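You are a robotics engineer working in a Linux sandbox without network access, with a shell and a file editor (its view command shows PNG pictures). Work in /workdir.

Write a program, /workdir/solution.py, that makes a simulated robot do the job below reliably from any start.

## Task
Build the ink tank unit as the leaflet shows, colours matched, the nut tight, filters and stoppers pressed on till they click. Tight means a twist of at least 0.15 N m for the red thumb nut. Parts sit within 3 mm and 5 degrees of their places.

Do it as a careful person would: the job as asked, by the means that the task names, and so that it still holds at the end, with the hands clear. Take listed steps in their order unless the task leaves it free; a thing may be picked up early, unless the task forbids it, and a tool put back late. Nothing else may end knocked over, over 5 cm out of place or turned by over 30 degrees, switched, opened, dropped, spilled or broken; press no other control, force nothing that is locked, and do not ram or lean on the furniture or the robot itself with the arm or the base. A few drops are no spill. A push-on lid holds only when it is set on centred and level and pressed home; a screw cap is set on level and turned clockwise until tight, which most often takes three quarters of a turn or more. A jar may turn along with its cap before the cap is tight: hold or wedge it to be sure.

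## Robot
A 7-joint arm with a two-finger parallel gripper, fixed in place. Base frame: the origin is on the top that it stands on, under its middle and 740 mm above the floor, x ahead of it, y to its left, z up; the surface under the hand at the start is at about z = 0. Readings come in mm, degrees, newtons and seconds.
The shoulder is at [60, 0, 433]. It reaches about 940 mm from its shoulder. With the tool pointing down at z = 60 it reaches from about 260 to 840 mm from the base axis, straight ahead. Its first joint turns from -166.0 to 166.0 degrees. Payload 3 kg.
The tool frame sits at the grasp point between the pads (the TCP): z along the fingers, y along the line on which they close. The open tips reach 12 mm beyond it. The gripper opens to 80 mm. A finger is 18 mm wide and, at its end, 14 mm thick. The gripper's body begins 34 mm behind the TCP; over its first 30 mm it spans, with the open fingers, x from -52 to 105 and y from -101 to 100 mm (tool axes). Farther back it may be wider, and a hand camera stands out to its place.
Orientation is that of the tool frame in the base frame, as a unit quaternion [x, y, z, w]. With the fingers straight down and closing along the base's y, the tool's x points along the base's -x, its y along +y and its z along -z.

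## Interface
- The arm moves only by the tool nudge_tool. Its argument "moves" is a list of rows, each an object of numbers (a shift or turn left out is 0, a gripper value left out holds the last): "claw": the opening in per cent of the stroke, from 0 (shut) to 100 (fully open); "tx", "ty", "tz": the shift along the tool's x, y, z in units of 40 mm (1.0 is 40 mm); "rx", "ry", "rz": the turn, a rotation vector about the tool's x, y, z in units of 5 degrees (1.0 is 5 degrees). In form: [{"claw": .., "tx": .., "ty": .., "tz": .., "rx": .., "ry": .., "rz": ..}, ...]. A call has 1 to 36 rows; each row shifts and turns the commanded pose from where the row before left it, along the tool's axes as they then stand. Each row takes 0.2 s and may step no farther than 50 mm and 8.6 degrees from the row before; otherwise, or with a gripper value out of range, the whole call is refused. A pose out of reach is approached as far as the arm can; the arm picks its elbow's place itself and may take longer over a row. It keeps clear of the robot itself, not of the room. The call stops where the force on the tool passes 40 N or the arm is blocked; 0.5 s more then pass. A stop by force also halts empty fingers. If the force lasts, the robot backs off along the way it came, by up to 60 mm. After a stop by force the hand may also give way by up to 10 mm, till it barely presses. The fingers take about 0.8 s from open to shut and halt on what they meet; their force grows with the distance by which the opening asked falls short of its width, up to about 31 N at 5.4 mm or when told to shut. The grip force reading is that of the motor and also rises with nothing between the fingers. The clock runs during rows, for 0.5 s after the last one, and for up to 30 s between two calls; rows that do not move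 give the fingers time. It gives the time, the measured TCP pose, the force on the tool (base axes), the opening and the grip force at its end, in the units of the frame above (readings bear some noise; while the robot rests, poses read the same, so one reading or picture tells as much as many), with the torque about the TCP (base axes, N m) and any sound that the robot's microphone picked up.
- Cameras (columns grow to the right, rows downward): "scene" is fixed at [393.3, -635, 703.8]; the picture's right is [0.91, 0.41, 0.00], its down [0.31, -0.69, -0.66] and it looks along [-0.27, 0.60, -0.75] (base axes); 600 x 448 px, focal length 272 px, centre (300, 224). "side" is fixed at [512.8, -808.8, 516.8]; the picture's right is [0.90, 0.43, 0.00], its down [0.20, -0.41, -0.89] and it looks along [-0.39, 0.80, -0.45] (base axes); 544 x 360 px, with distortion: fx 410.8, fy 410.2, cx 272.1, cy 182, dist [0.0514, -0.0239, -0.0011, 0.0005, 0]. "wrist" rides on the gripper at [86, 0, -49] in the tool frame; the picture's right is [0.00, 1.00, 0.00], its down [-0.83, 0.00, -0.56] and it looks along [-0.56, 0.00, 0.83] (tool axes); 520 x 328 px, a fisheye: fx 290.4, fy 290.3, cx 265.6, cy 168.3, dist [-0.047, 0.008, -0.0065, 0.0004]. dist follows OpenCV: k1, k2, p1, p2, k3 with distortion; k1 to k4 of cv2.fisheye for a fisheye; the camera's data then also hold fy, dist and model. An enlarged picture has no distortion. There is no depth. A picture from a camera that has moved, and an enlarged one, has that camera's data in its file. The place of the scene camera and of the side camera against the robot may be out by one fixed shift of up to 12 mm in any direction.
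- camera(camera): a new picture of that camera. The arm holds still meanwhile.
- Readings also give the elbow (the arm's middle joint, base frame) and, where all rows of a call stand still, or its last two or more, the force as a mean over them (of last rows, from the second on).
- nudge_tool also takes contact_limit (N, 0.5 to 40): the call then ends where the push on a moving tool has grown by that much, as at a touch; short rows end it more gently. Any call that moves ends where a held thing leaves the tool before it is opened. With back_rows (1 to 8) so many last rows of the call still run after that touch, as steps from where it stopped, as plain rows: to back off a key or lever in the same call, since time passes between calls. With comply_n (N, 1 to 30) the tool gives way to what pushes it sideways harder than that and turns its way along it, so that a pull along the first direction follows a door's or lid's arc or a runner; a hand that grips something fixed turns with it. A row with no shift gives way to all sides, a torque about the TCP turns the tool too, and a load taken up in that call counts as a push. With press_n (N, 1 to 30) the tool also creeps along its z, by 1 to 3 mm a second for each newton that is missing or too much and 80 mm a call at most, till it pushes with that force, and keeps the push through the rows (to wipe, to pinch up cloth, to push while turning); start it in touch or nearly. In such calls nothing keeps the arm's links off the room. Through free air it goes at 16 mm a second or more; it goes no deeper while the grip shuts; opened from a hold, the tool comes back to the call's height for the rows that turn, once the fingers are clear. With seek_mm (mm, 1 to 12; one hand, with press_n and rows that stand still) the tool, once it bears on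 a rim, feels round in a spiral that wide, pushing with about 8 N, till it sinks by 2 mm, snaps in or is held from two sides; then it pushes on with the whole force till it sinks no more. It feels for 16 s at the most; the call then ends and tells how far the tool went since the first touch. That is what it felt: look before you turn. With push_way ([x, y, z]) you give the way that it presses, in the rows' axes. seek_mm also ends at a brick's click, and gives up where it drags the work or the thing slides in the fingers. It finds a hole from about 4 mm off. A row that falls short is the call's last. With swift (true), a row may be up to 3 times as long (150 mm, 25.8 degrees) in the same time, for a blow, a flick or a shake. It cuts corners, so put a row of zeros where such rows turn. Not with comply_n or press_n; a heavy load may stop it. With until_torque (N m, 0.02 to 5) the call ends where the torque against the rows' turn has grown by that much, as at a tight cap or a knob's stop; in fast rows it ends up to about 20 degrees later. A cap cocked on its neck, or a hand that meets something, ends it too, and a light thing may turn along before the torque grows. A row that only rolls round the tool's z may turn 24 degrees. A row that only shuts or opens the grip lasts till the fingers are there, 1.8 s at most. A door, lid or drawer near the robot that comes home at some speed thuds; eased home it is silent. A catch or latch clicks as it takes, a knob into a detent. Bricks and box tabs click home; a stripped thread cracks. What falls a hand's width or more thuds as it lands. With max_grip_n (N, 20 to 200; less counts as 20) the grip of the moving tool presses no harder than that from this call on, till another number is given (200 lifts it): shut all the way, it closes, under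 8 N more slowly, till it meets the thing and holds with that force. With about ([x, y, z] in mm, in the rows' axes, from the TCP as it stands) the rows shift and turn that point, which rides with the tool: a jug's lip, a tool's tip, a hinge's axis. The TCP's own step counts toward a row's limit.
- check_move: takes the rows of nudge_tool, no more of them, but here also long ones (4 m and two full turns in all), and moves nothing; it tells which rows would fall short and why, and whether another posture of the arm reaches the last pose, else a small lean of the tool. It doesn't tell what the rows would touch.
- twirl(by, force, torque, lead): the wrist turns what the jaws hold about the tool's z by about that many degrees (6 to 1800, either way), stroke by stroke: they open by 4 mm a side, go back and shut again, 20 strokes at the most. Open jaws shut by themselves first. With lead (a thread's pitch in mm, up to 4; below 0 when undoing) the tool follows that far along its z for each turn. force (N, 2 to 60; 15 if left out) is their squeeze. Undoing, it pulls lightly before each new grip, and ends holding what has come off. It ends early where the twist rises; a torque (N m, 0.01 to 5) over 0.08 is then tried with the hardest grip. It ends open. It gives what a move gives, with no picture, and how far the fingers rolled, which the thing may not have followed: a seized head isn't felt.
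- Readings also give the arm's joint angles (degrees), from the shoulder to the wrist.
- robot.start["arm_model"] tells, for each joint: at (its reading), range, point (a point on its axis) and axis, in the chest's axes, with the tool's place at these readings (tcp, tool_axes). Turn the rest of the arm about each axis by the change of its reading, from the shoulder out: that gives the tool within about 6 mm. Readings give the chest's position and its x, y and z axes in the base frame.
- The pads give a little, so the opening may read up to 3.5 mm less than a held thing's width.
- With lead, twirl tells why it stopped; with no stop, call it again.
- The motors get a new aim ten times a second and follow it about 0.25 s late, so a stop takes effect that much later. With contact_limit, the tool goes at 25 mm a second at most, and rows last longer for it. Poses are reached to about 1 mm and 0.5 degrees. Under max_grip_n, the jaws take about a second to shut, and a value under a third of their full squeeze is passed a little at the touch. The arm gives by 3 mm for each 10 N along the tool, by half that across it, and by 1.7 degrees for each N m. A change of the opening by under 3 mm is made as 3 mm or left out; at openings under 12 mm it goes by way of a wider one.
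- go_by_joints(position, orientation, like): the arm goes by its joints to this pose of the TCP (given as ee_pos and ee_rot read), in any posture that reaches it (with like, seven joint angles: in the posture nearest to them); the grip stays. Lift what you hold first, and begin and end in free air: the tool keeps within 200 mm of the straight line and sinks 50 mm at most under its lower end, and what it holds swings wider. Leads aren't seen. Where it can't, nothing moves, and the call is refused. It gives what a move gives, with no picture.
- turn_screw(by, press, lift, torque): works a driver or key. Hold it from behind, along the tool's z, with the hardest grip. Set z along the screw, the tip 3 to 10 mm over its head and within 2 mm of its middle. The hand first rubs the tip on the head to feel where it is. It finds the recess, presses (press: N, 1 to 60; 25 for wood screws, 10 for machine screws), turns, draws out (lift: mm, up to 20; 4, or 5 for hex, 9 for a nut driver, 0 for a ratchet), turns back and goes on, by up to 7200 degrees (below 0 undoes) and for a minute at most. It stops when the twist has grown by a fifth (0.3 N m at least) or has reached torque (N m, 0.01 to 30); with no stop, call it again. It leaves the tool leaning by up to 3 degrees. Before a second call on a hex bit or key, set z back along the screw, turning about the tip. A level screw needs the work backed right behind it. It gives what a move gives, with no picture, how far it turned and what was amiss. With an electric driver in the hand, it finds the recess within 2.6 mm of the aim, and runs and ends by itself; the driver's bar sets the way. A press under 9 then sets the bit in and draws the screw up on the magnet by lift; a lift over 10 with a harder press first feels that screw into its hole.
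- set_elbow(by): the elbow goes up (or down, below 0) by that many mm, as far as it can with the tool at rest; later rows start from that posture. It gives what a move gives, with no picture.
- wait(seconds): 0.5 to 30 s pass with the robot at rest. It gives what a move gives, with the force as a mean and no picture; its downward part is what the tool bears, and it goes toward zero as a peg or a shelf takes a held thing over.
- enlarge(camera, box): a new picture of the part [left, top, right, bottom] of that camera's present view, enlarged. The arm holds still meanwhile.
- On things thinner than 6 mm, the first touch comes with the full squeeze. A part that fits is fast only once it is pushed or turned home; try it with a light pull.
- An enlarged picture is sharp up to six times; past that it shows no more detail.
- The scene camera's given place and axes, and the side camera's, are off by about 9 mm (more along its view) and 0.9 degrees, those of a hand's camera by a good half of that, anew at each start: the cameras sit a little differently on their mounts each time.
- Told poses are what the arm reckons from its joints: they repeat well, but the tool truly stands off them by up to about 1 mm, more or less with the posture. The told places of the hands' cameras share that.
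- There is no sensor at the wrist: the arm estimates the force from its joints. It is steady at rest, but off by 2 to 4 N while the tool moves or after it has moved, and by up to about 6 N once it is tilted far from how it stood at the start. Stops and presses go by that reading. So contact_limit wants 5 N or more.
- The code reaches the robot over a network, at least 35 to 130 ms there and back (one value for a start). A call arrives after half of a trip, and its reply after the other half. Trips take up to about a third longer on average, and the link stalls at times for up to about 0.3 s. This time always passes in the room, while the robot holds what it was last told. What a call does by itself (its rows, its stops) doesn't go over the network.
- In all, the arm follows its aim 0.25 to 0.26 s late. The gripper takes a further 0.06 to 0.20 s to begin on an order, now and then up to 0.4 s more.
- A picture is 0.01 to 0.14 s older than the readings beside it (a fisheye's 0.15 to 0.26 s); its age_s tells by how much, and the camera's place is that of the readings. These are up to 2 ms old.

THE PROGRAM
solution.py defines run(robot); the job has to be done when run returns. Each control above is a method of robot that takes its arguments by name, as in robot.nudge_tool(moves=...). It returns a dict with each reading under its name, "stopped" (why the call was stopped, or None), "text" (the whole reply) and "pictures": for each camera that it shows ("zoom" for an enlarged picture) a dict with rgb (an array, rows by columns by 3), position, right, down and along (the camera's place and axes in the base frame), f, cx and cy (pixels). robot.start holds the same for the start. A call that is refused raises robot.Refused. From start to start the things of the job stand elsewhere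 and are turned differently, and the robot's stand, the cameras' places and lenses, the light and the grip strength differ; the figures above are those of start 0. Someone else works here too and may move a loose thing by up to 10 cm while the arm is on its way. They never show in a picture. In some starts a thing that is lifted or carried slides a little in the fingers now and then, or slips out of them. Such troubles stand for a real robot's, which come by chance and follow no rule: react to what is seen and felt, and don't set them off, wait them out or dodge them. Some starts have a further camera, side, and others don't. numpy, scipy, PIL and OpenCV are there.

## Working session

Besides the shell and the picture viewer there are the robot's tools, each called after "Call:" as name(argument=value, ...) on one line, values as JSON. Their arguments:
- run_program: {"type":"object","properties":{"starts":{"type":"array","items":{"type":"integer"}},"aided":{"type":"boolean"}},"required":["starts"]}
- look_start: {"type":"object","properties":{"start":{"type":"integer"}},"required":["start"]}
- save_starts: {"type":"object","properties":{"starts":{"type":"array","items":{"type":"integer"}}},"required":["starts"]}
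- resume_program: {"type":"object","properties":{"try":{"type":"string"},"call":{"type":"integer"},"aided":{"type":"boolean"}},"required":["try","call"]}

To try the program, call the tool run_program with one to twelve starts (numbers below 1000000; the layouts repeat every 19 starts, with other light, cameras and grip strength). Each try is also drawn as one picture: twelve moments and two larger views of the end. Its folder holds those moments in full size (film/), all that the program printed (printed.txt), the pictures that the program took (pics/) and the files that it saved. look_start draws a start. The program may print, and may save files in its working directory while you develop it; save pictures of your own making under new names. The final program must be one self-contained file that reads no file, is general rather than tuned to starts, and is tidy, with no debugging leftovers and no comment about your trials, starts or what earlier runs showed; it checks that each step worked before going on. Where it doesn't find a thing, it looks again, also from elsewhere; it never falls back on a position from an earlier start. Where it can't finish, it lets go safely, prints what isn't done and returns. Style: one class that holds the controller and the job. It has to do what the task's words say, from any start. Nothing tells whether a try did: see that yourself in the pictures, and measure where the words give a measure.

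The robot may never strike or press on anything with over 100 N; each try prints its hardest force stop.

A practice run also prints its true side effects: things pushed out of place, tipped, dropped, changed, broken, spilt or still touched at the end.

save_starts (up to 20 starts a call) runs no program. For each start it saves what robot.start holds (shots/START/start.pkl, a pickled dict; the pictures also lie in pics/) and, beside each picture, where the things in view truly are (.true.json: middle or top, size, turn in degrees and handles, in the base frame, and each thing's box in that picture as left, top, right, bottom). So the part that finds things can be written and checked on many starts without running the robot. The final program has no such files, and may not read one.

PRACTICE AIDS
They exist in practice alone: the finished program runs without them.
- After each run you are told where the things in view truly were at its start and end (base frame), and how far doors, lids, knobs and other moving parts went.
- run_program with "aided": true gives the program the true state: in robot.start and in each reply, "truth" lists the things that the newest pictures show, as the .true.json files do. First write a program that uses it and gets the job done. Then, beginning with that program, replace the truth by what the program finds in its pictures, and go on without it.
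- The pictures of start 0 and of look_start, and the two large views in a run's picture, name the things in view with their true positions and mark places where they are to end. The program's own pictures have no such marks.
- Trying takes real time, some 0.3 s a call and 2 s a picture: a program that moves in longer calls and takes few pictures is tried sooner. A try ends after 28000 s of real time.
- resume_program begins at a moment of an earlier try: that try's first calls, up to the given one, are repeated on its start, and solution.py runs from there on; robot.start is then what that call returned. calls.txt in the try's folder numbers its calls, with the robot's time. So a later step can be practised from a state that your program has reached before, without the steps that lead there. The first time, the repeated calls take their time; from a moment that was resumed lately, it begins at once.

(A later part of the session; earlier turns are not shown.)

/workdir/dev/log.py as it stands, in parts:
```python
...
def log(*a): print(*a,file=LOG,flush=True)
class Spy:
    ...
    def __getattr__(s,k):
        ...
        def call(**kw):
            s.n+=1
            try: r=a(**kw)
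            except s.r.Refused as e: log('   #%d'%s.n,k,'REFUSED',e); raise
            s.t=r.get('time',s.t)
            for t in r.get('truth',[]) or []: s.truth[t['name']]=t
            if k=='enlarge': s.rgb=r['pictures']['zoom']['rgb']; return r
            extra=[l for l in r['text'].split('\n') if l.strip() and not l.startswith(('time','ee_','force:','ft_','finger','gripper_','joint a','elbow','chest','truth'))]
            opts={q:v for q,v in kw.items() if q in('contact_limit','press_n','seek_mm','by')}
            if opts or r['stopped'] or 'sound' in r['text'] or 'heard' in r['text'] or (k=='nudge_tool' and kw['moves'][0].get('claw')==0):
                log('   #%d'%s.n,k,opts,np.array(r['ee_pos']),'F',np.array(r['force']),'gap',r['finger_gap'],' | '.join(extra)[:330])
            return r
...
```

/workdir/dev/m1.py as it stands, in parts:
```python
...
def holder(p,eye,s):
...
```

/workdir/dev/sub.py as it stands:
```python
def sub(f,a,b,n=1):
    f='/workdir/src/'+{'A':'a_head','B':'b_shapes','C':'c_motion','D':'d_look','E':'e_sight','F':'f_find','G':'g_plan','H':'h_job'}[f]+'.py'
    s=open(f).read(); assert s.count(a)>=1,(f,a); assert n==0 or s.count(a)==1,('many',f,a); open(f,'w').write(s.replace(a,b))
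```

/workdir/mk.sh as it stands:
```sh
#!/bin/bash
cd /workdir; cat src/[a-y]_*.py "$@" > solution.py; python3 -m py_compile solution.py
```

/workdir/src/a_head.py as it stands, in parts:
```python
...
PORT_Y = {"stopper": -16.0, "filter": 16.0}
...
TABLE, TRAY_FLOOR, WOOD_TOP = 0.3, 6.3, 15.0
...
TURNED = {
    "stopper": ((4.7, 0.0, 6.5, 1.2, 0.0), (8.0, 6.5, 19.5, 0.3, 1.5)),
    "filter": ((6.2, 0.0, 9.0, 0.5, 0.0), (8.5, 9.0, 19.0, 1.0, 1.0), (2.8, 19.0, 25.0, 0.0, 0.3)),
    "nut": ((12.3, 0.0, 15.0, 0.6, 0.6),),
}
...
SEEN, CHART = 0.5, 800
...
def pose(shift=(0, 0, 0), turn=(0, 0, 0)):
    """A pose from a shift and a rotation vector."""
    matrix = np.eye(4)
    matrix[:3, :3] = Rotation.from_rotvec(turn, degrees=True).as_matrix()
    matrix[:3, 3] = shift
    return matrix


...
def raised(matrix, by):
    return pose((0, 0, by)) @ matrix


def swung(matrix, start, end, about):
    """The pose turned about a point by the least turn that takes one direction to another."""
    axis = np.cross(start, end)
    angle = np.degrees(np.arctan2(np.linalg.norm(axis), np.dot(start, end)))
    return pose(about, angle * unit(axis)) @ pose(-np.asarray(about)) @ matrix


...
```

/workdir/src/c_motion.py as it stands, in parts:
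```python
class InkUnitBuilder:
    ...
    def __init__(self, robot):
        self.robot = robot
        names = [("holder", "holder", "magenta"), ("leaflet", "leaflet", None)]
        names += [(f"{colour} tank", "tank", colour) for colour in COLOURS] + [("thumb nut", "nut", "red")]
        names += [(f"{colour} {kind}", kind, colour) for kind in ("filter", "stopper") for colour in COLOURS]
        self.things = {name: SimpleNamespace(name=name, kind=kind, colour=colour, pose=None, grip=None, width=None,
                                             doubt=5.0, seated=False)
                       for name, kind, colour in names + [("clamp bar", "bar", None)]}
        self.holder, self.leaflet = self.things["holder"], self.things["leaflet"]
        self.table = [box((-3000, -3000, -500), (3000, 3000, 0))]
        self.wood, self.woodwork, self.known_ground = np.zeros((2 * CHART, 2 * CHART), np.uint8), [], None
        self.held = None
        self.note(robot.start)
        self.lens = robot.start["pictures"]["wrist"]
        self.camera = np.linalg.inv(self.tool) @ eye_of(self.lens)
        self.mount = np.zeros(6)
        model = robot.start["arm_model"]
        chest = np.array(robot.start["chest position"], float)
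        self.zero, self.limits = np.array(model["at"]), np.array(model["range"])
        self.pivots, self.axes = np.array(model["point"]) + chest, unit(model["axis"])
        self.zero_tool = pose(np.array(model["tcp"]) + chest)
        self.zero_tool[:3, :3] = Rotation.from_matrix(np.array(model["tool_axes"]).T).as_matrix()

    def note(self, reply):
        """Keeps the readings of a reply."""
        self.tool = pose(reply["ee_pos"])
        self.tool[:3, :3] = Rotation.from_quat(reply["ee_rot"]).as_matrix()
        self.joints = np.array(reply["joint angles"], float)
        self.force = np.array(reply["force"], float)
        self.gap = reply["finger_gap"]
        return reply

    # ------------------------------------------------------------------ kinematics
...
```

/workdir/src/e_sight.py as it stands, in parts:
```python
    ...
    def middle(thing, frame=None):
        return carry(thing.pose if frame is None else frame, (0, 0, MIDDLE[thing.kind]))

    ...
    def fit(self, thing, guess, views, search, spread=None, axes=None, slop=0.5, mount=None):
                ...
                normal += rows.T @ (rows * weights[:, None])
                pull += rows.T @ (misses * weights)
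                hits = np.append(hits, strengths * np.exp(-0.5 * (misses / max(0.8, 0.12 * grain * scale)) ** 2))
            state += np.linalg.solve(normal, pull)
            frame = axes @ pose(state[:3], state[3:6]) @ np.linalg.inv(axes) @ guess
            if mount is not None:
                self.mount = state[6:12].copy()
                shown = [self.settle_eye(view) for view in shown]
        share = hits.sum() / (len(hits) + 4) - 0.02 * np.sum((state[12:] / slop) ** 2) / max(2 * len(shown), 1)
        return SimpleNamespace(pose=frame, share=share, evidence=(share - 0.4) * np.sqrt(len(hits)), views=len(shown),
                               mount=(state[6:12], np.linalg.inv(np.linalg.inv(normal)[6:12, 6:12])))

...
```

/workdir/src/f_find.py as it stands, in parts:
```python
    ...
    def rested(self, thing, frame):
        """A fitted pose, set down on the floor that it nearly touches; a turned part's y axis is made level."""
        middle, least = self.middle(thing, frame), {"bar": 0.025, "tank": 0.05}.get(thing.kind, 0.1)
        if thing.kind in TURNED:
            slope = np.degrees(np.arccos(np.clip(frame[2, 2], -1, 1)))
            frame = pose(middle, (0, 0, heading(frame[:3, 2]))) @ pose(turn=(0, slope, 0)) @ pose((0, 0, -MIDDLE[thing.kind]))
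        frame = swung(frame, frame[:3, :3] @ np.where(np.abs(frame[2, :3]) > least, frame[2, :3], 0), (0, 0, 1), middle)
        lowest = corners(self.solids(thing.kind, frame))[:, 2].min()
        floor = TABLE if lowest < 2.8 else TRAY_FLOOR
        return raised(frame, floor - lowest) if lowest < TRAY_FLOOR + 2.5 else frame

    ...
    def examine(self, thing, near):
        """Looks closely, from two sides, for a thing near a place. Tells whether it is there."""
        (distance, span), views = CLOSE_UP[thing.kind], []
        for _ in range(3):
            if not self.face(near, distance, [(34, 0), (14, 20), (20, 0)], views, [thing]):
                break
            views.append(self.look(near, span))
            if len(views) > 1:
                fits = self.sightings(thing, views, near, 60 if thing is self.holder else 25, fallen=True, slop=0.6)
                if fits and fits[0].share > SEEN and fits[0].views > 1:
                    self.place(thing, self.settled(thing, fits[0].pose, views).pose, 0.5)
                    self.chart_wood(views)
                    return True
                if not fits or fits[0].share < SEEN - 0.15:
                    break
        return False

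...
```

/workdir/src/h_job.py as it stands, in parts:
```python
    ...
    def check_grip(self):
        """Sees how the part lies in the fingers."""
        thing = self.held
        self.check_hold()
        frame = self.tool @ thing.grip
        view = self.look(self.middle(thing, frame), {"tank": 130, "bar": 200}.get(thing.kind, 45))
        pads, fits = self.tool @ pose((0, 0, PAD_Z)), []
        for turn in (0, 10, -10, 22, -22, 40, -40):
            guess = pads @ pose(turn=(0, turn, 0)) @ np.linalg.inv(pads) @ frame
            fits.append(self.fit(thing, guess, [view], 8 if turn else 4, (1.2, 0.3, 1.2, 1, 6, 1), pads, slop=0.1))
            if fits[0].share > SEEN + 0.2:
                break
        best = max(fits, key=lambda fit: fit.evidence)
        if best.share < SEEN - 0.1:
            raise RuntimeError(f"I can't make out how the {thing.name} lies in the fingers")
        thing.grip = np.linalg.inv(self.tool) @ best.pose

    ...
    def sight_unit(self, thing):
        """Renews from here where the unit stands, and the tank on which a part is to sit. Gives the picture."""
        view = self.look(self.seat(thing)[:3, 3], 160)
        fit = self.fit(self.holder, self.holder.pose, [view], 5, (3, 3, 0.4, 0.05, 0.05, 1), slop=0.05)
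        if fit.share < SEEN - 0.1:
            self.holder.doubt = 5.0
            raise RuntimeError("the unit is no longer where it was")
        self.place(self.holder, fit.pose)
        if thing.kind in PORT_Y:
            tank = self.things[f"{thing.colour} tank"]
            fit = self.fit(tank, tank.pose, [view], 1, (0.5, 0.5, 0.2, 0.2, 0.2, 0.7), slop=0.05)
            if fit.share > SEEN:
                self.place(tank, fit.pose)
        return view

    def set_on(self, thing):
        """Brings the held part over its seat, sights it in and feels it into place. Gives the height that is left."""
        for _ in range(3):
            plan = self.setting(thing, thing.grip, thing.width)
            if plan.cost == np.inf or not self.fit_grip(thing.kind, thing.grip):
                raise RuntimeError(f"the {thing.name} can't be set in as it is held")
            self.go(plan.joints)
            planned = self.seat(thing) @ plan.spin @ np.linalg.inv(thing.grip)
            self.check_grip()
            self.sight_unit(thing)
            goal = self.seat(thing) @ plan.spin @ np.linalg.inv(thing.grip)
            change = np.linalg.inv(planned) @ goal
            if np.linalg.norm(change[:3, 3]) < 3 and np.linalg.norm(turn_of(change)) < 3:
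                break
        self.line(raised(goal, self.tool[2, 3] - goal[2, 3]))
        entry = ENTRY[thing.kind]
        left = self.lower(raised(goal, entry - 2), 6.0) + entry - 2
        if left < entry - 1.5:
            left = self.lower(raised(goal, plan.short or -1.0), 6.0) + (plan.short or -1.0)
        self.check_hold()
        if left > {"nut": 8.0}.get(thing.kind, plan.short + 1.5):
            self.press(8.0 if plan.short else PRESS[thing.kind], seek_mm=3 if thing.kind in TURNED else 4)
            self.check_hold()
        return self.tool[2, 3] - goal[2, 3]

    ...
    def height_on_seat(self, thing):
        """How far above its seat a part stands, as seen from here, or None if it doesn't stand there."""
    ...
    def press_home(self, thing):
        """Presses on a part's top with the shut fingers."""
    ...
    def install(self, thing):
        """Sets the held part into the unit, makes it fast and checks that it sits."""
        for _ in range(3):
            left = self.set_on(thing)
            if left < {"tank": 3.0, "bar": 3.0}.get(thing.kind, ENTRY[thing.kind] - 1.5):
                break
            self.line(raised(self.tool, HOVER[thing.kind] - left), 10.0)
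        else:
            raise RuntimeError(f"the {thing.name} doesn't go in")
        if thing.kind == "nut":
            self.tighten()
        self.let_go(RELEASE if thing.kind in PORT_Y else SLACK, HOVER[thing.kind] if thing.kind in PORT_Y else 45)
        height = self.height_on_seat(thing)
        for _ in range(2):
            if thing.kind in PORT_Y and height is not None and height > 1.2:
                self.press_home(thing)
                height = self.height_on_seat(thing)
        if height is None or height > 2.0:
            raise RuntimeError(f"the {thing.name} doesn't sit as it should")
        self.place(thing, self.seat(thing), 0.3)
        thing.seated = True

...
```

```bash
cd /workdir && sed -n 313,446p runs/017_start4/log.txt | sed 's/joints allow a turn about the tool.s z of: \[[^]]*\]//; s/the commanded pose.*//' | cut -c1-260
```

```text
== cyan stopper call 467 t 880 cpu 93
  sight191 examine cyan stopper ['0.94/5.9', '0.32/-0.9', '0.25/-1.6'] [746.9 247.3  13. ] axis [ 0. -1.  0.] err [-0.2 -0.5 -1. ] 0.4s
  fit192 examine cyan stopper share 0.89 ev 5.4 moved [-0.1 -0.2 -0. ] [-0.  -0.   0.1] err [-0.2 -0.6  0.3]
  take193 cost 6.8 w 16 tool z [-0.01, 0.69, -0.72] at [747.  236.8  21.8] part in hand [10.1  0.  20.2] 0.8s
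  fit194 pick cyan stopper share 0.83 ev 3.2 moved [-0.1  0.9 -0. ] [-0.  -0.  -0.1] err [-0.4  0.3  0.3]
   #481 nudge_tool {'contact_limit': 7.0} [746.4 237.5  22.1] F [ 0.6 -0.2  1.7] gap 23.7 
  lower left 0.3
   #482 nudge_tool {} [746.5 237.5  22.2] F [ 0.8 -0.2  1.7] gap 14.1 mean force: [0.71, -0.18, 1.65] | 
  fit195 check_grip cyan stopper share 0.76 ev 3.0 moved [-0.3 -3.1  0.2] [-5.9  0.5 -0.3] err [-0.1 -3.3 -0.2]
  fit196 sight_unit holder share 0.56 ev 1.9 moved [-0.1  1.6 -0.6] [-0.   0.   0.9] err [-0.9 -0.9 -0.6]
  fit197 sight_unit cyan tank share 0.79 ev 3.6 moved [-0. -0.  0.] [0.1 0.  0.1] err [ 0.3 -1.4  0.3]
  fit198 check_grip cyan stopper share 0.87 ev 3.7 moved [ 0.5 -0.8  0.9] [-5.5 -3.1 -0.1] err [-1.   0.6  0. ]
  fit199 sight_unit holder share 0.50 ev 2.1 moved [ 0.  1. -0.] [ 0.  -0.  -1.1] err [-0.9  0.2 -0.7]
  fit200 sight_unit cyan tank share 0.72 ev 3.5 moved [-0.3 -0.4 -0. ] [-0.1  0.1  0.5] err [0.  0.7 0.2]
  fit201 check_grip cyan stopper share 0.88 ev 3.9 moved [-0.3  0.6 -0.3] [-0.6  0.3  0.2] err [-0.3  1.2 -0.7]
  fit202 sight_unit holder share 0.52 ev 2.4 moved [-0.1  0.3  0.3] [0.  0.  0.3] err [-0.9  0.4 -0.4]
  fit203 sight_unit cyan tank share 0.79 ev 4.9 moved [-0.  -0.  -0.3] [0.1 0.1 0. ] err [-0.   0.5  0.2]
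   #511 nudge_tool {'contact_limit': 7.0} [322.8 240.4 112.7] F [ 1.  -0.1  2. ] gap 14.4 
  lower left 1.1
   #512 nudge_tool {'press_n': 28.0, 'seek_mm': 3} [322.8 240.7 106. ] F [0.7 0.8 0.4] gap 14.4 mean force: [1.31, 0.18, 12.55] |  | the tool went since the first touch: [0.0, 0.2, -5.6] | heard: snap | stopped in row 10: it sank and bears again, or is held fr
  set_on left -1.1
  fit204 sight_unit holder share 0.56 ev 3.1 moved [-0.2 -0.1  0. ] [0.  0.  0.2] err [-1.1  1.3 -0.4]
  fit205 sight_unit cyan tank share 0.76 ev 4.4 moved [-0.  -0.1 -0. ] [-0.   0.   0.1] err [-0.2  1.   0.2]
  fit206 height_on_seat cyan stopper share 0.86 ev 3.2 moved [ 0.   0.2 -0.2] [-0.2 -0.1 -0. ] err [-0.9  0.9 -0.3]
  fit207 height_on_seat cyan stopper share 0.86 ev 3.2 moved [ 0.   0.2 -3.1] [-0.7 -0.1 -0. ] err [-0.9  0.9 -0.2]
  fit208 height_on_seat cyan stopper share 0.27 ev -1.0 moved [ 0.   0.1 -2.2] [-0.2  0.1 -0. ] err [-0.9  0.9  3.7]
  fit209 height_on_seat cyan stopper share 0.06 ev -3.1 moved [ 0.   0.  -0.1] [0.1 0.3 0. ] err [-0.9  0.8  8.8]
  height -0.1406929575677225
== magenta stopper call 518 t 955 cpu 97
  sight210 examine magenta stopper ['0.96/6.3', '0.33/-0.8', '0.30/-1.0'] [603.8  73.5   7.6] axis [ 0.5 -0.9  0. ] err [ 0.2 -0.4 -0.4] 0.3s
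  fit211 examine magenta stopper share 0.94 ev 6.1 moved [ 0.1 -0.1 -0. ] [-0.  -0.  -0.1] err [ 0.3 -0.6  0.3]
  take212 cost 6.4 w 16 tool z [-0.35, 0.66, -0.67] at [608.8  64.1  15.7] part in hand [ 8.9  0.  20.9] 0.7s
  fit213 pick magenta stopper share 0.87 ev 3.6 moved [-0.6  1.1 -0. ] [-0.  -0.  -0.1] err [-0.3  0.5  0.3]
   #535 nudge_tool {'contact_limit': 7.0} [608.6  64.7  15.8] F [ 0.4 -0.3  2.7] gap 23.7 
  lower left 0.1
   #536 nudge_tool {} [608.6  64.7  15.7] F [ 0.4 -0.2  2.9] gap 13.7 mean force: [0.44, -0.11, 2.82] | 
  fit214 check_grip magenta stopper share 0.85 ev 3.5 moved [0.3 0.9 0.7] [-0.  -0.1 -0.1] err [ 0.4  0.6 -0.8]
  fit215 sight_unit holder share 0.46 ev 1.7 moved [ 0.9 -0.   0. ] [ 0.1 -0.  -0. ] err [-0.2  1.2 -0.3]
  fit216 sight_unit magenta tank share 0.71 ev 3.9 moved [-0.2 -0.7 -0.3] [ 0.1  0.  -0.1] err [-0.2  0.7  0.3]
   #547 nudge_tool {'contact_limit': 7.0} [366.2 241.8 111.9] F [ 0.3 -0.9  1.3] gap 14.4 
  lower left -0.4
   #548 nudge_tool {'contact_limit': 7.0} [366.4 241.2 108.6] F [-1.1 -1.6  2.6] gap 14.4  | stopped in row 5: the force on the tool changed by as much as was asked; 
  lower left 1.8
  set_on left 0.8
  fit217 sight_unit holder share 0.47 ev 1.9 moved [-0.  -0.2 -0.1] [0.1 0.  0. ] err [-0.3  1.  -0.4]
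  fit218 sight_unit magenta tank share 0.74 ev 3.8 moved [ 0.  -0.1  0. ] [-0.   0.1 -0.1] err [-0.2  0.4  0.3]
  fit219 height_on_seat magenta stopper share 0.76 ev 2.8 moved [0.1 0.  1.1] [-0.2  0.3  0. ] err [-0.1  0.2  0.1]
  fit220 height_on_seat magenta stopper share 0.76 ev 2.8 moved [ 0.1 -0.  -1.9] [-0.2  0.3  0. ] err [-0.1  0.2  0.1]
  fit221 height_on_seat magenta stopper share 0.76 ev 2.8 moved [ 0.1 -0.  -4.9] [-0.2  0.3  0. ] err [-0.1  0.2  0.1]
  fit222 height_on_seat magenta stopper share 0.24 ev -1.3 moved [ 0.1  0.  -4. ] [ 0.  -0.5  0. ] err [-0.1  0.3  4. ]
  height 1.1276529229240282
== yellow stopper call 554 t 1009 cpu 99
  sight223 examine yellow stopper ['0.95/5.9', '0.33/-0.8', '0.28/-1.2'] [686.  178.4  12.6] axis [ 0.8  0.6 -0. ] err [-0.  -0.3 -1.4] 0.4s
  fit224 examine yellow stopper share 0.89 ev 5.3 moved [-0.2 -0.1 -0. ] [-0.  0.  0.] err [-0.2 -0.3  0.3]
  take225 None 0.2s
  take226 cost 6.8 w 20 tool z [-0.0, 0.0, -1.0] at [682.5 181.   19.1] part in hand [4.  9.8 4.8] 1.2s
  fit227 pick yellow stopper share 0.88 ev 3.8 moved [ 0.6 -0.2 -0. ] [ 0.  -0.  -0.6] err [ 0.4 -0.6  0.3]
   #568 nudge_tool {'contact_limit': 7.0} [684.1 181.1  19.3] F [0.2 0.1 1.5] gap 27.4 
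  lower left 0.2
   #569 nudge_tool {} [684.  181.1  19.3] F [-0.2  0.1  2.7] gap 18.1 mean force: [-0.04, 0.1, 2.41] | 
   #574 nudge_tool {'contact_limit': 7.0} [642.5 348.5  19.1] F [-1.2 -0.4  1.7] gap 18.1  | stopped in row 15: the force on the tool changed by as much as was asked; 
  lower left 9.3
  laid
== yellow stopper call 576 t 1048 cpu 102
  sight228 examine yellow stopper ['0.95/6.0', '0.28/-1.2', '0.28/-1.3'] [639.5 345.4  13. ] axis [ 0.5 -0.9 -0. ] err [-0.1 -0.5 -1. ] 0.4s
  fit229 examine yellow stopper share 0.91 ev 5.6 moved [ 0.1 -0.1 -0. ] [0.  0.  0.1] err [ 0.  -0.6  0.3]
  take230 cost 6.7 w 16 tool z [-0.38, 0.64, -0.67] at [644.9 336.3  21.7] part in hand [ 8.9  0.  20.9] 0.9s
  fit231 pick yellow stopper share 0.82 ev 3.2 moved [-0.9  0.7 -0. ] [-0. -0.  0.] err [-0.9  0.2  0.3]
   #589 nudge_tool {'contact_limit': 7.0} [643.6 337.6  22. ] F [0.4 0.6 3.9] gap 24.1 
  lower left 0.3
   #590 nudge_tool {} [643.6 337.6  22. ] F [0.4 0.7 4.1] gap 14.1 mean force: [0.41, 0.41, 4.09] | 
  fit232 check_grip yellow stopper share 0.84 ev 3.4 moved [-0.1  1.   0.1] [ 0.2 -0.1 -0.2] err [-0.8  1.  -0.5]
  fit233 sight_unit holder share 0.50 ev 2.8 moved [-1.1  0.7 -0.4] [0.  0.1 0.2] err [-1.2  1.7 -0.7]
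  fit234 sight_unit yellow tank share 0.64 ev 2.8 moved [-0.4 -1.4 -0. ] [0. 0. 1.] err [-0.8  1.5  0.1]
   #601 nudge_tool {'contact_limit': 7.0} [434.2 241.5 110.7] F [ 0.5 -0.2  2.9] gap 14.8 
  lower left -0.2
   #602 nudge_tool {'contact_limit': 7.0} [434.1 241.8 107.6] F [ 0.1 -0.4  2.7] gap 14.8  | stopped in row 5: the force on the tool changed by as much as was asked; 
  lower left 2.2
  set_on left 1.2
  fit235 sight_unit holder share 0.54 ev 4.0 moved [-0.3 -0.1  0.2] [0.  0.1 0. ] err [-1.5  1.7 -0.6]
  fit236 sight_unit yellow tank share 0.64 ev 2.7 moved [-0.1 -0.2  0.1] [-0.1 -0.   0.3] err [-1.1  1.2  0.3]
  fit237 height_on_seat yellow stopper share 0.92 ev 4.0 moved [0.2 0.1 1.2] [ 0.1 -0.3 -0. ] err [-0.4  0.2  0.2]
  fit238 height_on_seat yellow stopper share 0.92 ev 4.0 moved [ 0.3  0.1 -1.8] [ 0.1 -0.3 -0. ] err [-0.4  0.2  0.2]
  fit239 height_on_seat yellow stopper share 0.92 ev 4.0 moved [ 0.3  0.  -4.8] [ 0.1 -0.2 -0. ] err [-0.4  0.2  0.2]
  fit240 height_on_seat yellow stopper share 0.32 ev -0.7 moved [ 0.2  0.1 -4.4] [ 0.1 -0.2  0. ] err [-0.4  0.2  3.6]
  height 1.2002494741321073
   #609 nudge_tool {} [433.8 242.  142.2] F [ 0.7 -1.2  0.3] gap 0.0 mean force: [0.81, -1.31, 0.5] | 
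   #613 nudge_tool {'contact_limit': 7.0} [429.8 250.1 119.6] F [-0.8 -1.2  0.9] gap 0.0  | stopped in row 10: the force on the tool changed by as much as was asked; 
  lower left 5.8
   #614 nudge_tool {'press_n': 30.0} [430.4 250.1 118. ] F [-7.8 -5.9 29.9] gap 0.0 mean force: [-7.54, -5.71, 27.02] |  | heard: snap
  fit241 sight_unit holder share 0.63 ev 7.0 moved [ 0.9 -1.4 -0.6] [ 0.1  0.  -0.2] err [-0.5  0.2 -1.2]
  fit242 sight_unit yellow tank share 0.71 ev 3.1 moved [0.5 0.3 0.1] [-0.2  0.  -0.2] err [-0.6 -1.1 -0.3]
  fit243 height_on_seat yellow stopper share 0.76 ev 2.8 moved [0.  0.  0.3] [-0.4 -0.  -0.1] err [-0.1 -1.1 -0.2]
  fit244 height_on_seat yellow stopper share 0.75 ev 2.7 moved [ 0.   0.  -2.7] [-0.3 -0.  -0. ] err [-0.1 -1.1 -0.2]
  fit245 height_on_seat yellow stopper share 0.21 ev -1.7 moved [0.1 0.1 1.3] [-0.1  0.2 -0.1] err [-0.1 -1.   6.7]
  fit246 height_on_seat yellow stopper share 0.21 ev -1.6 moved [ 0.   0.  -1.6] [-0.2  0.2 -0. ] err [-0.1 -1.1  6.9]
  height 0.312246218237604
== black stopper call 620 t 1113 cpu 106
  sight247 examine black stopper ['0.92/5.8', '0.44/0.4', '0.42/0.2'] [690.6 235.8  13.3] axis [-0.1  1.  -0. ] err [-0.3 -0.4 -0.6] 0.4s
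  fit248 examine black stopper share 0.89 ev 5.5 moved [-0.  -0.2 -0. ] [-0.  0. -0.] err [-0.3 -0.7  0.3]
  take249 cost 6.8 w 16 tool z [0.05, -0.74, -0.67] at [689.9 246.   21.7] part in hand [ 8.9  0.  20.9] 1.0s
  fit250 pick black stopper share 0.92 ev 4.0 moved [ 0.4 -0.2 -0. ] [0. 0. 0.] err [ 0.1 -0.9  0.3]
   #635 nudge_tool {'contact_limit': 7.0} [690.3 245.8  21.3] F [-3.1  1.8  0.4] gap 24.1 
  lower left -0.4
   #636 nudge_tool {} [690.3 245.9  21.2] F [-3.   1.9  0.7] gap 14.1 mean force: [-3.0, 1.71, 0.64] | 
  fit251 check_grip black stopper share 0.87 ev 3.6 moved [ 0.2 -1.1  0.7] [ 0.2 -0.2  0.1] err [ 0.2 -1.7 -0.2]
  fit252 sight_unit holder share 0.58 ev 2.5 moved [-0.2 -0.9  0.5] [-0.  -0.  -0.8] err [-0.7 -0.7 -0.7]
  fit253 sight_unit black tank share 0.80 ev 3.9 moved [0.2 0.  0.2] [0.  0.1 0.6] err [ 0.2 -2.3 -0.2]
   #646 nudge_tool {'contact_limit': 7.0} [477.6 255.9 111.5] F [-1.4  1.7  1. ] gap 14.8 
  lower left -0.1
   #647 nudge_tool {'contact_limit': 7.0} [477.7 255.9 108.7] F [-2.3  2.   1.1] gap 14.8  | stopped in row 5: the force on the tool changed by as much as was asked; 
  lower left 2.6
   #648 nudge_tool {'press_n': 28.0, 'seek_mm': 3} [477.4 255.9 107.4] F [-1.1  2.   2.5] gap 14.8 mean force: [-2.11, 1.73, 8.61] |  | the tool went since the first touch: [-0.6, -0.2, -1.2] | heard: snap | stopped in row 10: it sank and bears again, or is he
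  set_on left 0.3
  fit254 sight_unit holder share 0.55 ev 2.1 moved [-0.1 -0.3 -0. ] [-0.  -0.   0.1] err [ 0.2 -1.  -0.7]
  fit255 sight_unit black tank share 0.80 ev 3.8 moved [-0.  -0.2  0.4] [ 0.2 -0.1 -0.2] err [ 0.1 -1.7  0.1]
  fit256 height_on_seat black stopper share 0.54 ev 0.6 moved [-0.2  0.1 -0.5] [-0.1 -0.7 -0. ] err [ 0.1 -1.9 -0.8]
  fit257 height_on_seat black stopper share 0.44 ev 0.3 moved [-0.2  0.1  2.2] [ 0.8  0.6 -0. ] err [ 0.  -1.9  4.9]
  fit258 height_on_seat black stopper share 0.58 ev 1.3 moved [-0.2  0.2  1.4] [-1.3  0.5 -0. ] err [ 0.1 -1.8  7.1]
  fit259 height_on_seat black stopper share 0.59 ev 1.5 moved [-0.2  0.1 -0.9] [-1.3  0.5 -0. ] err [ 0.1 -1.9  7.8]
  height 8.05546336782426
   #655 nudge_tool {} [477.3 255.7 142.2] F [-3.1  1.7  0.6] gap 0.0 mean force: [-3.3, 1.6, 0.17] | 
   #659 nudge_tool {'contact_limit': 7.0} [477.1 246.7 120.8] F [0.7 0.5 2. ] gap 0.0 
  lower left 0.4
   #660 nudge_tool {'press_n': 30.0} [478.1 247.  118.3] F [-5.8 -4.8 29. ] gap 0.0 mean force: [-5.47, -4.52, 26.34] | 
  fit260 sight_unit holder share 0.62 ev 5.1 moved [ 0.4  1.  -0.2] [-0.   0.   0.6] err [ 0.6  0.1 -1. ]
  fit261 sight_unit black tank share 0.73 ev 3.3 moved [ 0.2 -0.  -0. ] [-0.2 -0.1 -0.3] err [-0.3  0.2 -0.2]
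  fit262 height_on_seat black stopper share 0.86 ev 3.5 moved [-0.  -0.2  0.4] [-0.1 -0.2 -0. ] err [-0.1 -0.1 -0.1]
  fit263 height_on_seat black stopper share 0.86 ev 3.6 moved [-0.  -0.2 -2.5] [-0.  -0.2 -0.1] err [-0.1 -0.2 -0. ]
  fit264 height_on_seat black stopper share 0.29 ev -1.0 moved [ 0.1 -0.   0.4] [0.8 1.7 0. ] err [-0.   0.1  5.9]
  fit265 height_on_seat black stopper share 0.24 ev -1.4 moved [-0.  -0.  -1.4] [-0.1 -0.4 -0. ] err [-0.1  0.1  7.1]
  height 0.4665899717896025
  RECOVER None
end t 1189 cpu 110 calls 669
```

```bash
cd /workdir && cat > /tmp/e.py <<'EOF'
import sys; sys.path.insert(0,'dev')
from sub import sub
sub('C','''        self.held = None
        self.note(robot.start)''','''        self.held, self.clicked = None, False
        self.note(robot.start)''')
sub('C','''        self.gap = reply["finger_gap"]
''','''        self.gap = reply["finger_gap"]
        self.clicked |= "snap" in str(reply.get("heard"))
''')
sub('E','''        share = hits.sum()''','''        if thing.kind in TURNED:
            frame = pose(self.middle(thing, frame) - middle) @ swung(guess, guess[:3, 2], frame[:3, 2], middle)
        share = hits.sum()''')
sub('F','''        if thing.kind in TURNED:
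            slope =''','''        if thing.kind in TURNED and abs(frame[2, 2]) < 0.98:
            slope =''')
sub('H','''        for turn in (0, 10, -10, 22, -22, 40, -40):
            guess = pads @ pose(turn=(0, turn, 0)) @ np.linalg.inv(pads) @ frame
            fits.append(self.fit(thing, guess, [view], 8 if turn else 4, (1.2, 0.3, 1.2, 1, 6, 1), pads, slop=0.1))
            if fits[0].share > SEEN + 0.2:
                break
        best = max(fits, key=lambda fit: fit.evidence)
''','''        for turn, search, play in [(0, 0, 1), (0, 4, 1), (0, 0, 6)] + [(turn, 8, 6) for turn in (0, 10, -10, 22, -22, 40, -40)]:
            guess = pads @ pose(turn=(0, turn, 0)) @ np.linalg.inv(pads) @ frame
            fits.append(self.fit(thing, guess, [view], search, (1.2, 0.3, 1.2, 0.7, play, 0.7), pads, slop=0.1))
            fits[-1].evidence -= 0.1 * play
            if fits[0].share > SEEN + 0.3:
                break
        best = max(fits, key=lambda fit: fit.evidence)
''')
sub('H','''        fit = self.fit(self.holder, self.holder.pose, [view], 5, (3, 3, 0.4, 0.05, 0.05, 1), slop=0.05)
        if fit.share < SEEN - 0.1:
''','''        level = raised(self.holder.pose, TABLE - self.holder.pose[2, 3])
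        fit = max((self.fit(self.holder, level, [view], search, (3, 3, 0.4, 0.05, 0.05, 1), slop=0.05) for search in (0, 6)),
                  key=lambda fit: fit.evidence)
        if fit.share < SEEN - 0.15:
''')
sub('H','''        if left > {"nut": 8.0}.get(thing.kind, plan.short + 1.5):
''','''        if left > {"nut": 8.0}.get(thing.kind, plan.short + 1.5) or thing.kind in PORT_Y and not (plan.short or self.clicked):
''')
sub('H','''        for _ in range(3):
            left = self.set_on(thing)
            if left <''','''        self.clicked = False
        for _ in range(3):
            left = self.set_on(thing)
            if self.clicked or left <''')
sub('H','''        height = self.height_on_seat(thing)
        for _ in range(2):
            if thing.kind in PORT_Y and height is not None and height > 1.2:
                self.press_home(thing)
                height = self.height_on_seat(thing)
        if height is None or height > 2.0:
            raise RuntimeError(f"the {thing.name} doesn't sit as it should")
''','''        for _ in range(3 * (thing.kind in PORT_Y)):
            if not self.clicked and self.height_on_seat(thing) is not None:
                self.press_home(thing)
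        if not (self.clicked and thing.kind in PORT_Y):
            height = self.height_on_seat(thing)
            if height is None or height > (0.7 if thing.kind in PORT_Y else 2.0):
                raise RuntimeError(f"the {thing.name} doesn't sit as it should")
''')
s=open('dev/log.py').read()
s=s.replace("""'gripper_','joint a',""","""'gripper_','joint a','joints allow','mean force',""").replace("' | '.join(extra)[:330])","' | '.join(extra).split('; the commanded')[0][:260],repr(r['heard']) if 'heard' in r else '')")
open('dev/log.py','w').write(s)
EOF
python3 /tmp/e.py && ./mk.sh dev/log.py
```

```text
(no output)
```

Call:
run_program(starts=[0,1,2,3], aided=true)

```text
start 0: the program ran to its end; ended at 1553 s after 908 calls; force stops 0; side effects: none; picture: runs/018_start0/film.png
truly, at the start (base frame, mm): ink tank holder middle [266.0, 50.0, 53.0], turned -90.0 degrees; cyan ink tank middle [269.0, 240.0, 48.0], turned -90.0 degrees; magenta ink tank middle [359.0, 147.0, 42.0], turned -34.0 degrees; yellow ink tank middle [195.0, 240.0, 48.0], turned -90.0 degrees; black ink tank middle [365.0, 27.0, 42.0], turned -120.0 degrees; clamp bar middle [286.0, 360.0, 19.0], turned 0.0 degrees; cyan stopper middle [122.0, -309.0, 8.0], turned 23.0 degrees; cyan air filter middle [396.0, -314.0, 14.0], turned -83.0 degrees; magenta stopper middle [41.0, -248.0, 8.0], turned -74.0 degrees; magenta air filter middle [331.0, -328.0, 14.0], turned -118.0 degrees; yellow stopper middle [103.0, -172.0, 8.0], turned 0.0 degrees; yellow air filter middle [356.0, -160.0, 14.0], turned -18.0 degrees; black stopper middle [218.0, -410.0, 8.0], turned 26.0 degrees; black air filter middle [416.0, -236.0, 14.0], turned -157.0 degrees; red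 thumb nut middle [333.0, -306.0, 14.0], turned 105.0 degrees; ink unit leaflet middle [586.0, 50.0, 133.0], turned -90.0 degrees
truly, at the end (base frame, mm): ink tank holder middle [266.0, 49.0, 53.0], turned -90.0 degrees; cyan ink tank middle [266.0, 127.0, 51.0], turned -89.0 degrees; magenta ink tank middle [266.0, 81.0, 51.0], turned -89.0 degrees; yellow ink tank middle [266.0, 18.0, 51.0], turned -90.0 degrees; black ink tank middle [266.0, -28.0, 51.0], turned -90.0 degrees; clamp bar middle [266.0, 50.0, 90.0], turned 91.0 degrees; cyan stopper middle [122.0, -309.0, 8.0], turned 23.0 degrees; cyan air filter middle [282.0, 127.0, 98.0], turned -122.0 degrees; magenta stopper middle [41.0, -248.0, 8.0], turned -74.0 degrees; magenta air filter middle [282.0, 82.0, 98.0], turned 1.0 degrees; yellow stopper middle [103.0, -172.0, 8.0], turned 0.0 degrees; yellow air filter middle [282.0, 18.0, 98.0], turned 3.0 degrees; black stopper middle [218.0, -410.0, 8.0], turned 26.0 degrees; black air filter middle [348.0, -270.0, 15.0], turned 60.0 degrees; red thumb nut middle [266.0, 49.0, 102.0], turned -99.0 degrees; ink fittings tray middle [309.0, -240.0, 8.0], turned -90.0 degrees
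Trying again: the arm didn't get to where it was going.
Trying again: the arm didn't get to where it was going.
Trying again: the arm didn't get to where it was going.
Trying again: the arm didn't get to where it was going.
Trying again: the arm didn't get to where it was going.
Trying again: the arm didn't get to where it was going.
Trying again: the arm didn't get to where it was going.
Trying again: the arm didn't get to where it was going.
Trying again: the arm didn't get to where it was going.
Trying again: the arm didn't get to where it was going.
Trying again: the arm didn't get to where it was going.
Trying again: the arm didn't get to where it was going.
Trying again: the arm didn't get to where it was going.
Trying again: the arm didn't get to where it was going.
Trying again: the arm didn't get to where it was going.
Trying again: the arm didn't get to where it was going.
Trying again: the arm didn't get to where it was going.
Trying again: the arm didn't get to where it was going.
Trying again: the arm didn't get to where it was going.
Trying again: the arm didn't get to where it was going.
Stopped: I can't build in the black filter. Not done: black filter, cyan stopper, magenta stopper, yellow stopper, black stopper.

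start 1: the program ran to its end; ended at 1087 s after 602 calls; force stops 0; side effects: none; picture: runs/018_start1/film.png
truly, at the start (base frame, mm): ink tank holder middle [500.0, 216.0, 53.0], turned 0.0 degrees; cyan ink tank middle [310.0, 219.0, 48.0], turned 0.0 degrees; magenta ink tank middle [287.0, 294.0, 48.0], turned -70.0 degrees; yellow ink tank middle [248.0, 191.0, 48.0], turned -162.0 degrees; black ink tank middle [478.0, 319.0, 42.0], turned 170.0 degrees; clamp bar middle [190.0, 236.0, 19.0], turned 90.0 degrees; cyan stopper middle [785.0, 27.0, 8.0], turned -115.0 degrees; cyan air filter middle [814.0, 286.0, 15.0], turned 82.0 degrees; magenta stopper middle [716.0, -9.0, 8.0], turned 46.0 degrees; magenta air filter middle [799.0, 361.0, 15.0], turned 14.0 degrees; yellow stopper middle [723.0, 197.0, 14.0], turned -159.0 degrees; yellow air filter middle [691.0, 311.0, 15.0], turned -110.0 degrees; black stopper middle [702.0, 38.0, 8.0], turned -112.0 degrees; black air filter middle [833.0, 322.0, 15.0], turned 61.0 degrees; red thumb nut middle [792.0, 222.0, 14.0], turned -178.0 degrees
truly, at the end (base frame, mm): ink tank holder middle [500.0, 215.0, 53.0], turned -1.0 degrees; cyan ink tank middle [422.0, 216.0, 51.0], turned 0.0 degrees; magenta ink tank middle [468.0, 215.0, 51.0], turned -1.0 degrees; yellow ink tank middle [532.0, 214.0, 51.0], turned -1.0 degrees; black ink tank middle [578.0, 214.0, 51.0], turned -1.0 degrees; clamp bar middle [500.0, 215.0, 90.0], turned -1.0 degrees; cyan stopper middle [422.0, 200.0, 96.0], turned -59.0 degrees; cyan air filter middle [422.0, 232.0, 98.0], turned 81.0 degrees; magenta stopper middle [468.0, 199.0, 96.0], turned -100.0 degrees; magenta air filter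 middle [468.0, 231.0, 98.0], turned 112.0 degrees; yellow stopper middle [532.0, 198.0, 96.0], turned -81.0 degrees; yellow air filter middle [532.0, 230.0, 98.0], turned 58.0 degrees; black stopper middle [578.0, 198.0, 96.0], turned -44.0 degrees; black air filter middle [579.0, 230.0, 98.0], turned 89.0 degrees; red thumb nut middle [500.0, 215.0, 102.0], turned -108.0 degrees; ink tank tray middle [210.0, 256.0, 7.0], turned 0.0 degrees
Trying again: the cyan tank slipped out of the fingers.
The ink tank unit is built.

start 2: the program ran to its end; ended at 684 s after 432 calls; force stops 0; side effects: none; picture: runs/018_start2/film.png
truly, at the start (base frame, mm): ink tank holder middle [266.0, 50.0, 53.0], turned -90.0 degrees; cyan ink tank middle [269.0, 240.0, 48.0], turned -90.0 degrees; magenta ink tank middle [405.0, 140.0, 42.0], turned 98.0 degrees; yellow ink tank middle [195.0, 240.0, 48.0], turned -90.0 degrees; black ink tank middle [416.0, 239.0, 48.0], turned -43.0 degrees; clamp bar middle [286.0, 360.0, 19.0], turned 0.0 degrees; cyan stopper middle [214.0, -397.0, 8.0], turned -165.0 degrees; cyan air filter middle [364.0, -244.0, 15.0], turned -136.0 degrees; magenta stopper middle [21.0, -161.0, 8.0], turned 16.0 degrees; magenta air filter middle [285.0, -231.0, 15.0], turned 62.0 degrees; yellow stopper middle [229.0, -326.0, 14.0], turned -11.0 degrees; yellow air filter middle [361.0, 17.0, 9.0], turned 10.0 degrees; black stopper middle [174.0, -173.0, 14.0], turned -16.0 degrees; black air filter middle [419.0, -232.0, 15.0], turned 64.0 degrees; red thumb nut middle [363.0, -299.0, 14.0], turned 19.0 degrees; ink fittings tray middle [303.0, -235.0, 8.0], turned -89.0 degrees
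truly, at the end (base frame, mm): ink tank holder middle [267.0, 50.0, 53.0], turned -90.0 degrees; cyan ink tank middle [266.0, 128.0, 52.0], turned -90.0 degrees; magenta ink tank middle [266.0, 82.0, 52.0], turned -91.0 degrees; yellow ink tank middle [385.0, 253.0, 48.0], turned -120.0 degrees; black ink tank middle [427.0, 232.0, 48.0], turned -24.0 degrees; clamp bar middle [286.0, 360.0, 19.0], turned 0.0 degrees; cyan stopper middle [214.0, -397.0, 8.0], turned -165.0 degrees; cyan air filter middle [364.0, -244.0, 15.0], turned -136.0 degrees; magenta stopper middle [21.0, -161.0, 8.0], turned 16.0 degrees; magenta air filter middle [285.0, -231.0, 15.0], turned 62.0 degrees; yellow stopper middle [229.0, -326.0, 14.0], turned -11.0 degrees; yellow air filter middle [361.0, 17.0, 9.0], turned 10.0 degrees; black stopper middle [174.0, -173.0, 14.0], turned -16.0 degrees; black air filter middle [419.0, -232.0, 15.0], turned 64.0 degrees; red thumb nut middle [363.0, -299.0, 14.0], turned 19.0 degrees; ink unit leaflet middle [586.0, 50.0, 133.0], turned -90.0 degrees
Trying again: the arm didn't get to where it was going.
Trying again: I find no way to take the black tank.
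Trying again: something was in the way of the fingers at the yellow tank.
Trying again: I find no way to take the black tank.
Trying again: something was in the way of the fingers at the yellow tank.
Trying again: I find no way to take the black tank.
Trying again: something was in the way of the fingers at the yellow tank.
Trying again: I find no way to take the black tank.
Trying again: something was in the way of the fingers at the yellow tank.
Trying again: I find no way to take the black tank.
Trying again: something was in the way of the fingers at the yellow tank.
Trying again: I find no way to take the black tank.
Trying again: something was in the way of the fingers at the yellow tank.
Trying again: I find no way to take the black tank.
Trying again: something was in the way of the fingers at the yellow tank.
Trying again: I find no way to take the black tank.
Stopped: I can't build in the yellow tank. Not done: yellow tank, black tank, thumb nut, cyan filter, magenta filter, yellow filter, black filter, cyan stopper, magenta stopper, yellow stopper, black stopper, clamp bar.

start 3: the program ran to its end; ended at 737 s after 428 calls; force stops 13, the hardest at 159 N; side effects: none; picture: runs/018_start3/film.png
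truly, at the start (base frame, mm): ink tank holder middle [266.0, 150.0, 53.0], turned -90.0 degrees; cyan ink tank middle [257.0, 394.0, 48.0], turned 86.0 degrees; magenta ink tank middle [379.0, 354.0, 48.0], turned 139.0 degrees; yellow ink tank middle [195.0, 340.0, 48.0], turned -90.0 degrees; black ink tank middle [408.0, 104.0, 42.0], turned 63.0 degrees; clamp bar middle [286.0, 460.0, 19.0], turned 0.0 degrees; cyan stopper middle [182.0, -311.0, 8.0], turned -151.0 degrees; cyan air filter middle [430.0, -82.0, 14.0], turned -161.0 degrees; magenta stopper middle [181.0, -251.0, 14.0], turned -16.0 degrees; magenta air filter middle [388.0, -103.0, 14.0], turned -41.0 degrees; yellow stopper middle [90.0, -270.0, 8.0], turned -132.0 degrees; yellow air filter middle [388.0, -16.0, 14.0], turned 155.0 degrees; black stopper middle [246.0, -226.0, 14.0], turned -14.0 degrees; black air filter middle [306.0, -270.0, 14.0], turned -124.0 degrees; red thumb nut middle [379.0, -177.0, 14.0], turned 168.0 degrees; ink unit leaflet middle [586.0, 150.0, 133.0], turned -90.0 degrees
truly, at the end (base frame, mm): ink tank holder middle [284.0, 179.0, 53.0], turned -69.0 degrees; cyan ink tank middle [257.0, 251.0, 52.0], turned -69.0 degrees; magenta ink tank middle [273.0, 208.0, 52.0], turned -69.0 degrees; yellow ink tank middle [296.0, 149.0, 52.0], turned -69.0 degrees; black ink tank middle [312.0, 106.0, 52.0], turned -69.0 degrees; clamp bar middle [284.0, 178.0, 90.0], turned 109.0 degrees; cyan stopper middle [182.0, -311.0, 8.0], turned -151.0 degrees; cyan air filter middle [430.0, -82.0, 14.0], turned -161.0 degrees; magenta stopper middle [181.0, -251.0, 14.0], turned -16.0 degrees; magenta air filter middle [388.0, -103.0, 14.0], turned -41.0 degrees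; yellow stopper middle [90.0, -270.0, 8.0], turned -132.0 degrees; yellow air filter middle [388.0, -16.0, 14.0], turned 155.0 degrees; black stopper middle [246.0, -226.0, 14.0], turned -14.0 degrees; black air filter middle [306.0, -270.0, 14.0], turned -124.0 degrees; red thumb nut middle [284.0, 179.0, 106.0], turned 11.0 degrees; ink unit leaflet middle [586.0, 150.0, 133.0], turned -90.0 degrees
Trying again: the arm didn't get to where it was going.
Trying again: the arm didn't get to where it was going.
Trying again: the arm didn't get to where it was going.
Trying again: the arm didn't get to where it was going.
Trying again: the arm didn't get to where it was going.
Trying again: the nut doesn't get tight.
Stopped: the arm didn't get to where it was going. Not done: thumb nut, cyan filter, magenta filter, yellow filter, black filter, cyan stopper, magenta stopper, yellow stopper, black stopper.
```

```bash
cd /workdir && ls runs | tail -5 && sed -n '/== thumb nut/,$p' runs/018_start3/log.txt | cut -c1-300 | head -120
```

```text
017_start4
018_start0
018_start1
018_start2
018_start3
== thumb nut call 382 t 597 cpu 72
  sight136 examine thumb nut ['0.83/5.9', '0.30/-1.3', '0.30/-1.4'] [ 378.7 -177.1   13.1] axis [ 0. -0.  1.] err [-0.3 -0.1 -0.9] 0.2s
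  fit137 examine thumb nut share 0.82 ev 5.7 moved [-0.  -0.1 -0. ] [-0.  0.  0.] err [-0.3 -0.2 -0.2]
  take138 cost 2.7 w 25 tool z [0.0, 0.0, -1.0] at [ 378.7 -177.2   20.9] part in hand [ 0.  -0.  14.6] 0.6s
  fit139 pick thumb nut share 0.81 ev 3.8 moved [-0.8 -0.2 -0. ] [ 0. -0.  0.] err [-1.1 -0.4 -0.2]
   #397 nudge_tool {'contact_limit': 7.0} [ 377.9 -177.4   20.9] F [ 3.6 -0.3 -0.2] gap 32.9  
  lower left 0.0
   #398 nudge_tool {} [ 377.8 -177.3   20.9] F [ 3.6 -0.2 -0.1] gap 23.7  
  fit140 check_grip thumb nut share 0.83 ev 4.4 moved [ 1.2  0.2 -1.4] [ 0.4 -1.2  0. ] err [-0.6 -0.6 -1.2]
  fit141 sight_unit holder share 0.64 ev 7.3 moved [ 0.8  0.6 -1.8] [-0.  -0.2  0.2] err [ 0.1  0.3 -2. ]
  fit142 sight_unit holder share 0.64 ev 7.3 moved [ 0.8  0.6 -1.8] [-0.  -0.2  0.2] err [ 0.1  0.3 -2. ]
   #410 nudge_tool {'contact_limit': 7.0} [265.3 150.4 119.2] F [2.  0.3 2.8] gap 23.7 stopped in row 10: the force on the tool changed by as much as was asked 
  lower left 1.6
   #411 nudge_tool {'press_n': 6.0, 'seek_mm': 3} [265.2 150.1 116.1] F [2.1 1.2 2.1] gap 23.2 the tool went since the first touch: [-0.1, -0.3, -3.0] | stopped in row 10: it sank and bears again, or is held from two sides 
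  set_on left 6.5
   #412 twirl {'by': 1080} [261.2 153.9 113. ] F [-8.3  1.3 20.5] gap 23.7 stops so far: 1, the hardest at 49 N | stopped: the force on the tool passed its limit at 49 N (the readings are from after the stop) 
   #413 twirl {'by': 1080} [249.3 159.1 107.2] F [ 1.8 -3.7  3.3] gap 23.7 stops so far: 2, the hardest at 61 N | stopped: the force on the tool passed its limit at 61 N (the readings are from after the stop) 
   #414 twirl {'by': 1080} [249.8 159.5 108.3] F [ 2.9 -4.7 -1.5] gap 23.7 stops so far: 3, the hardest at 61 N | stopped: the force on the tool passed its limit at 52 N (the readings are from after the stop) 
   #415 twirl {'by': 1080} [250.7 160.4 107.7] F [  1.9   2.2 -14.4] gap 23.7 stops so far: 4, the hardest at 117 N | stopped: the force on the tool passed its limit at 117 N (the readings are from after the stop) 
   #416 twirl {'by': 1080} [252.1 160.6 107.9] F [  2.    1.2 -10.6] gap 23.7 stops so far: 5, the hardest at 133 N | stopped: the force on the tool passed its limit at 133 N (the readings are from after the stop) 
   #417 twirl {'by': 1080} [256.  161.8 107.2] F [ 8.1  5.8 -1.5] gap 23.7 stops so far: 6, the hardest at 157 N | stopped: the force on the tool passed its limit at 157 N (the readings are from after the stop) 
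  RECOVER the nut doesn't get tight
   #418 wait {} [255.1 161.9 109. ] F [-2.6 -3.3 -5.3] gap 23.7 stops so far: 7, the hardest at 159 N | stopped: the force on the tool passed its limit at 159 N (the readings are from after the stop) 
   #419 nudge_tool {} [259.5 163.  108.2] F [ 1.5  0.  -4.1] gap 23.7 stops so far: 8, the hardest at 159 N | stopped in row 1: the force on the tool passed its limit at 96 N (the readings are from after the stop) 
   #420 go_by_joints {} [270.1 167.5 108.7] F [-1.5 -4.6 -4.3] gap 23.7 stops so far: 9, the hardest at 159 N | stopped: the force on the tool passed its limit at 94 N (the readings are from after the stop) 
  RECOVER None
   #421 wait {} [273.5 170.  107.5] F [13.1  6.1 11.2] gap 23.7 stops so far: 10, the hardest at 159 N | stopped: the force on the tool passed its limit at 116 N (the readings are from after the stop) 
   #422 nudge_tool {} [274.7 170.5 108.8] F [-1.7 -0.9 -1.4] gap 23.7 stops so far: 11, the hardest at 159 N | stopped in row 1: the force on the tool passed its limit at 84 N (the readings are from after the stop) 
   #423 go_by_joints {} [282.1 174.2 108.8] F [ 2.3 -1.9 -2.6] gap 23.7 stops so far: 12, the hardest at 159 N | stopped: the force on the tool passed its limit at 99 N (the readings are from after the stop) 
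   #424 nudge_tool {'contact_limit': 7.0} [286.5 177.1 107.9] F [10.8  5.6 -3.8] gap 23.7 stops so far: 13, the hardest at 159 N | stopped in row 1: the force on the tool passed its limit at 78 N (the readings are from after the stop) 
  lower left 107.9
end t 737 cpu 75 calls 428
```

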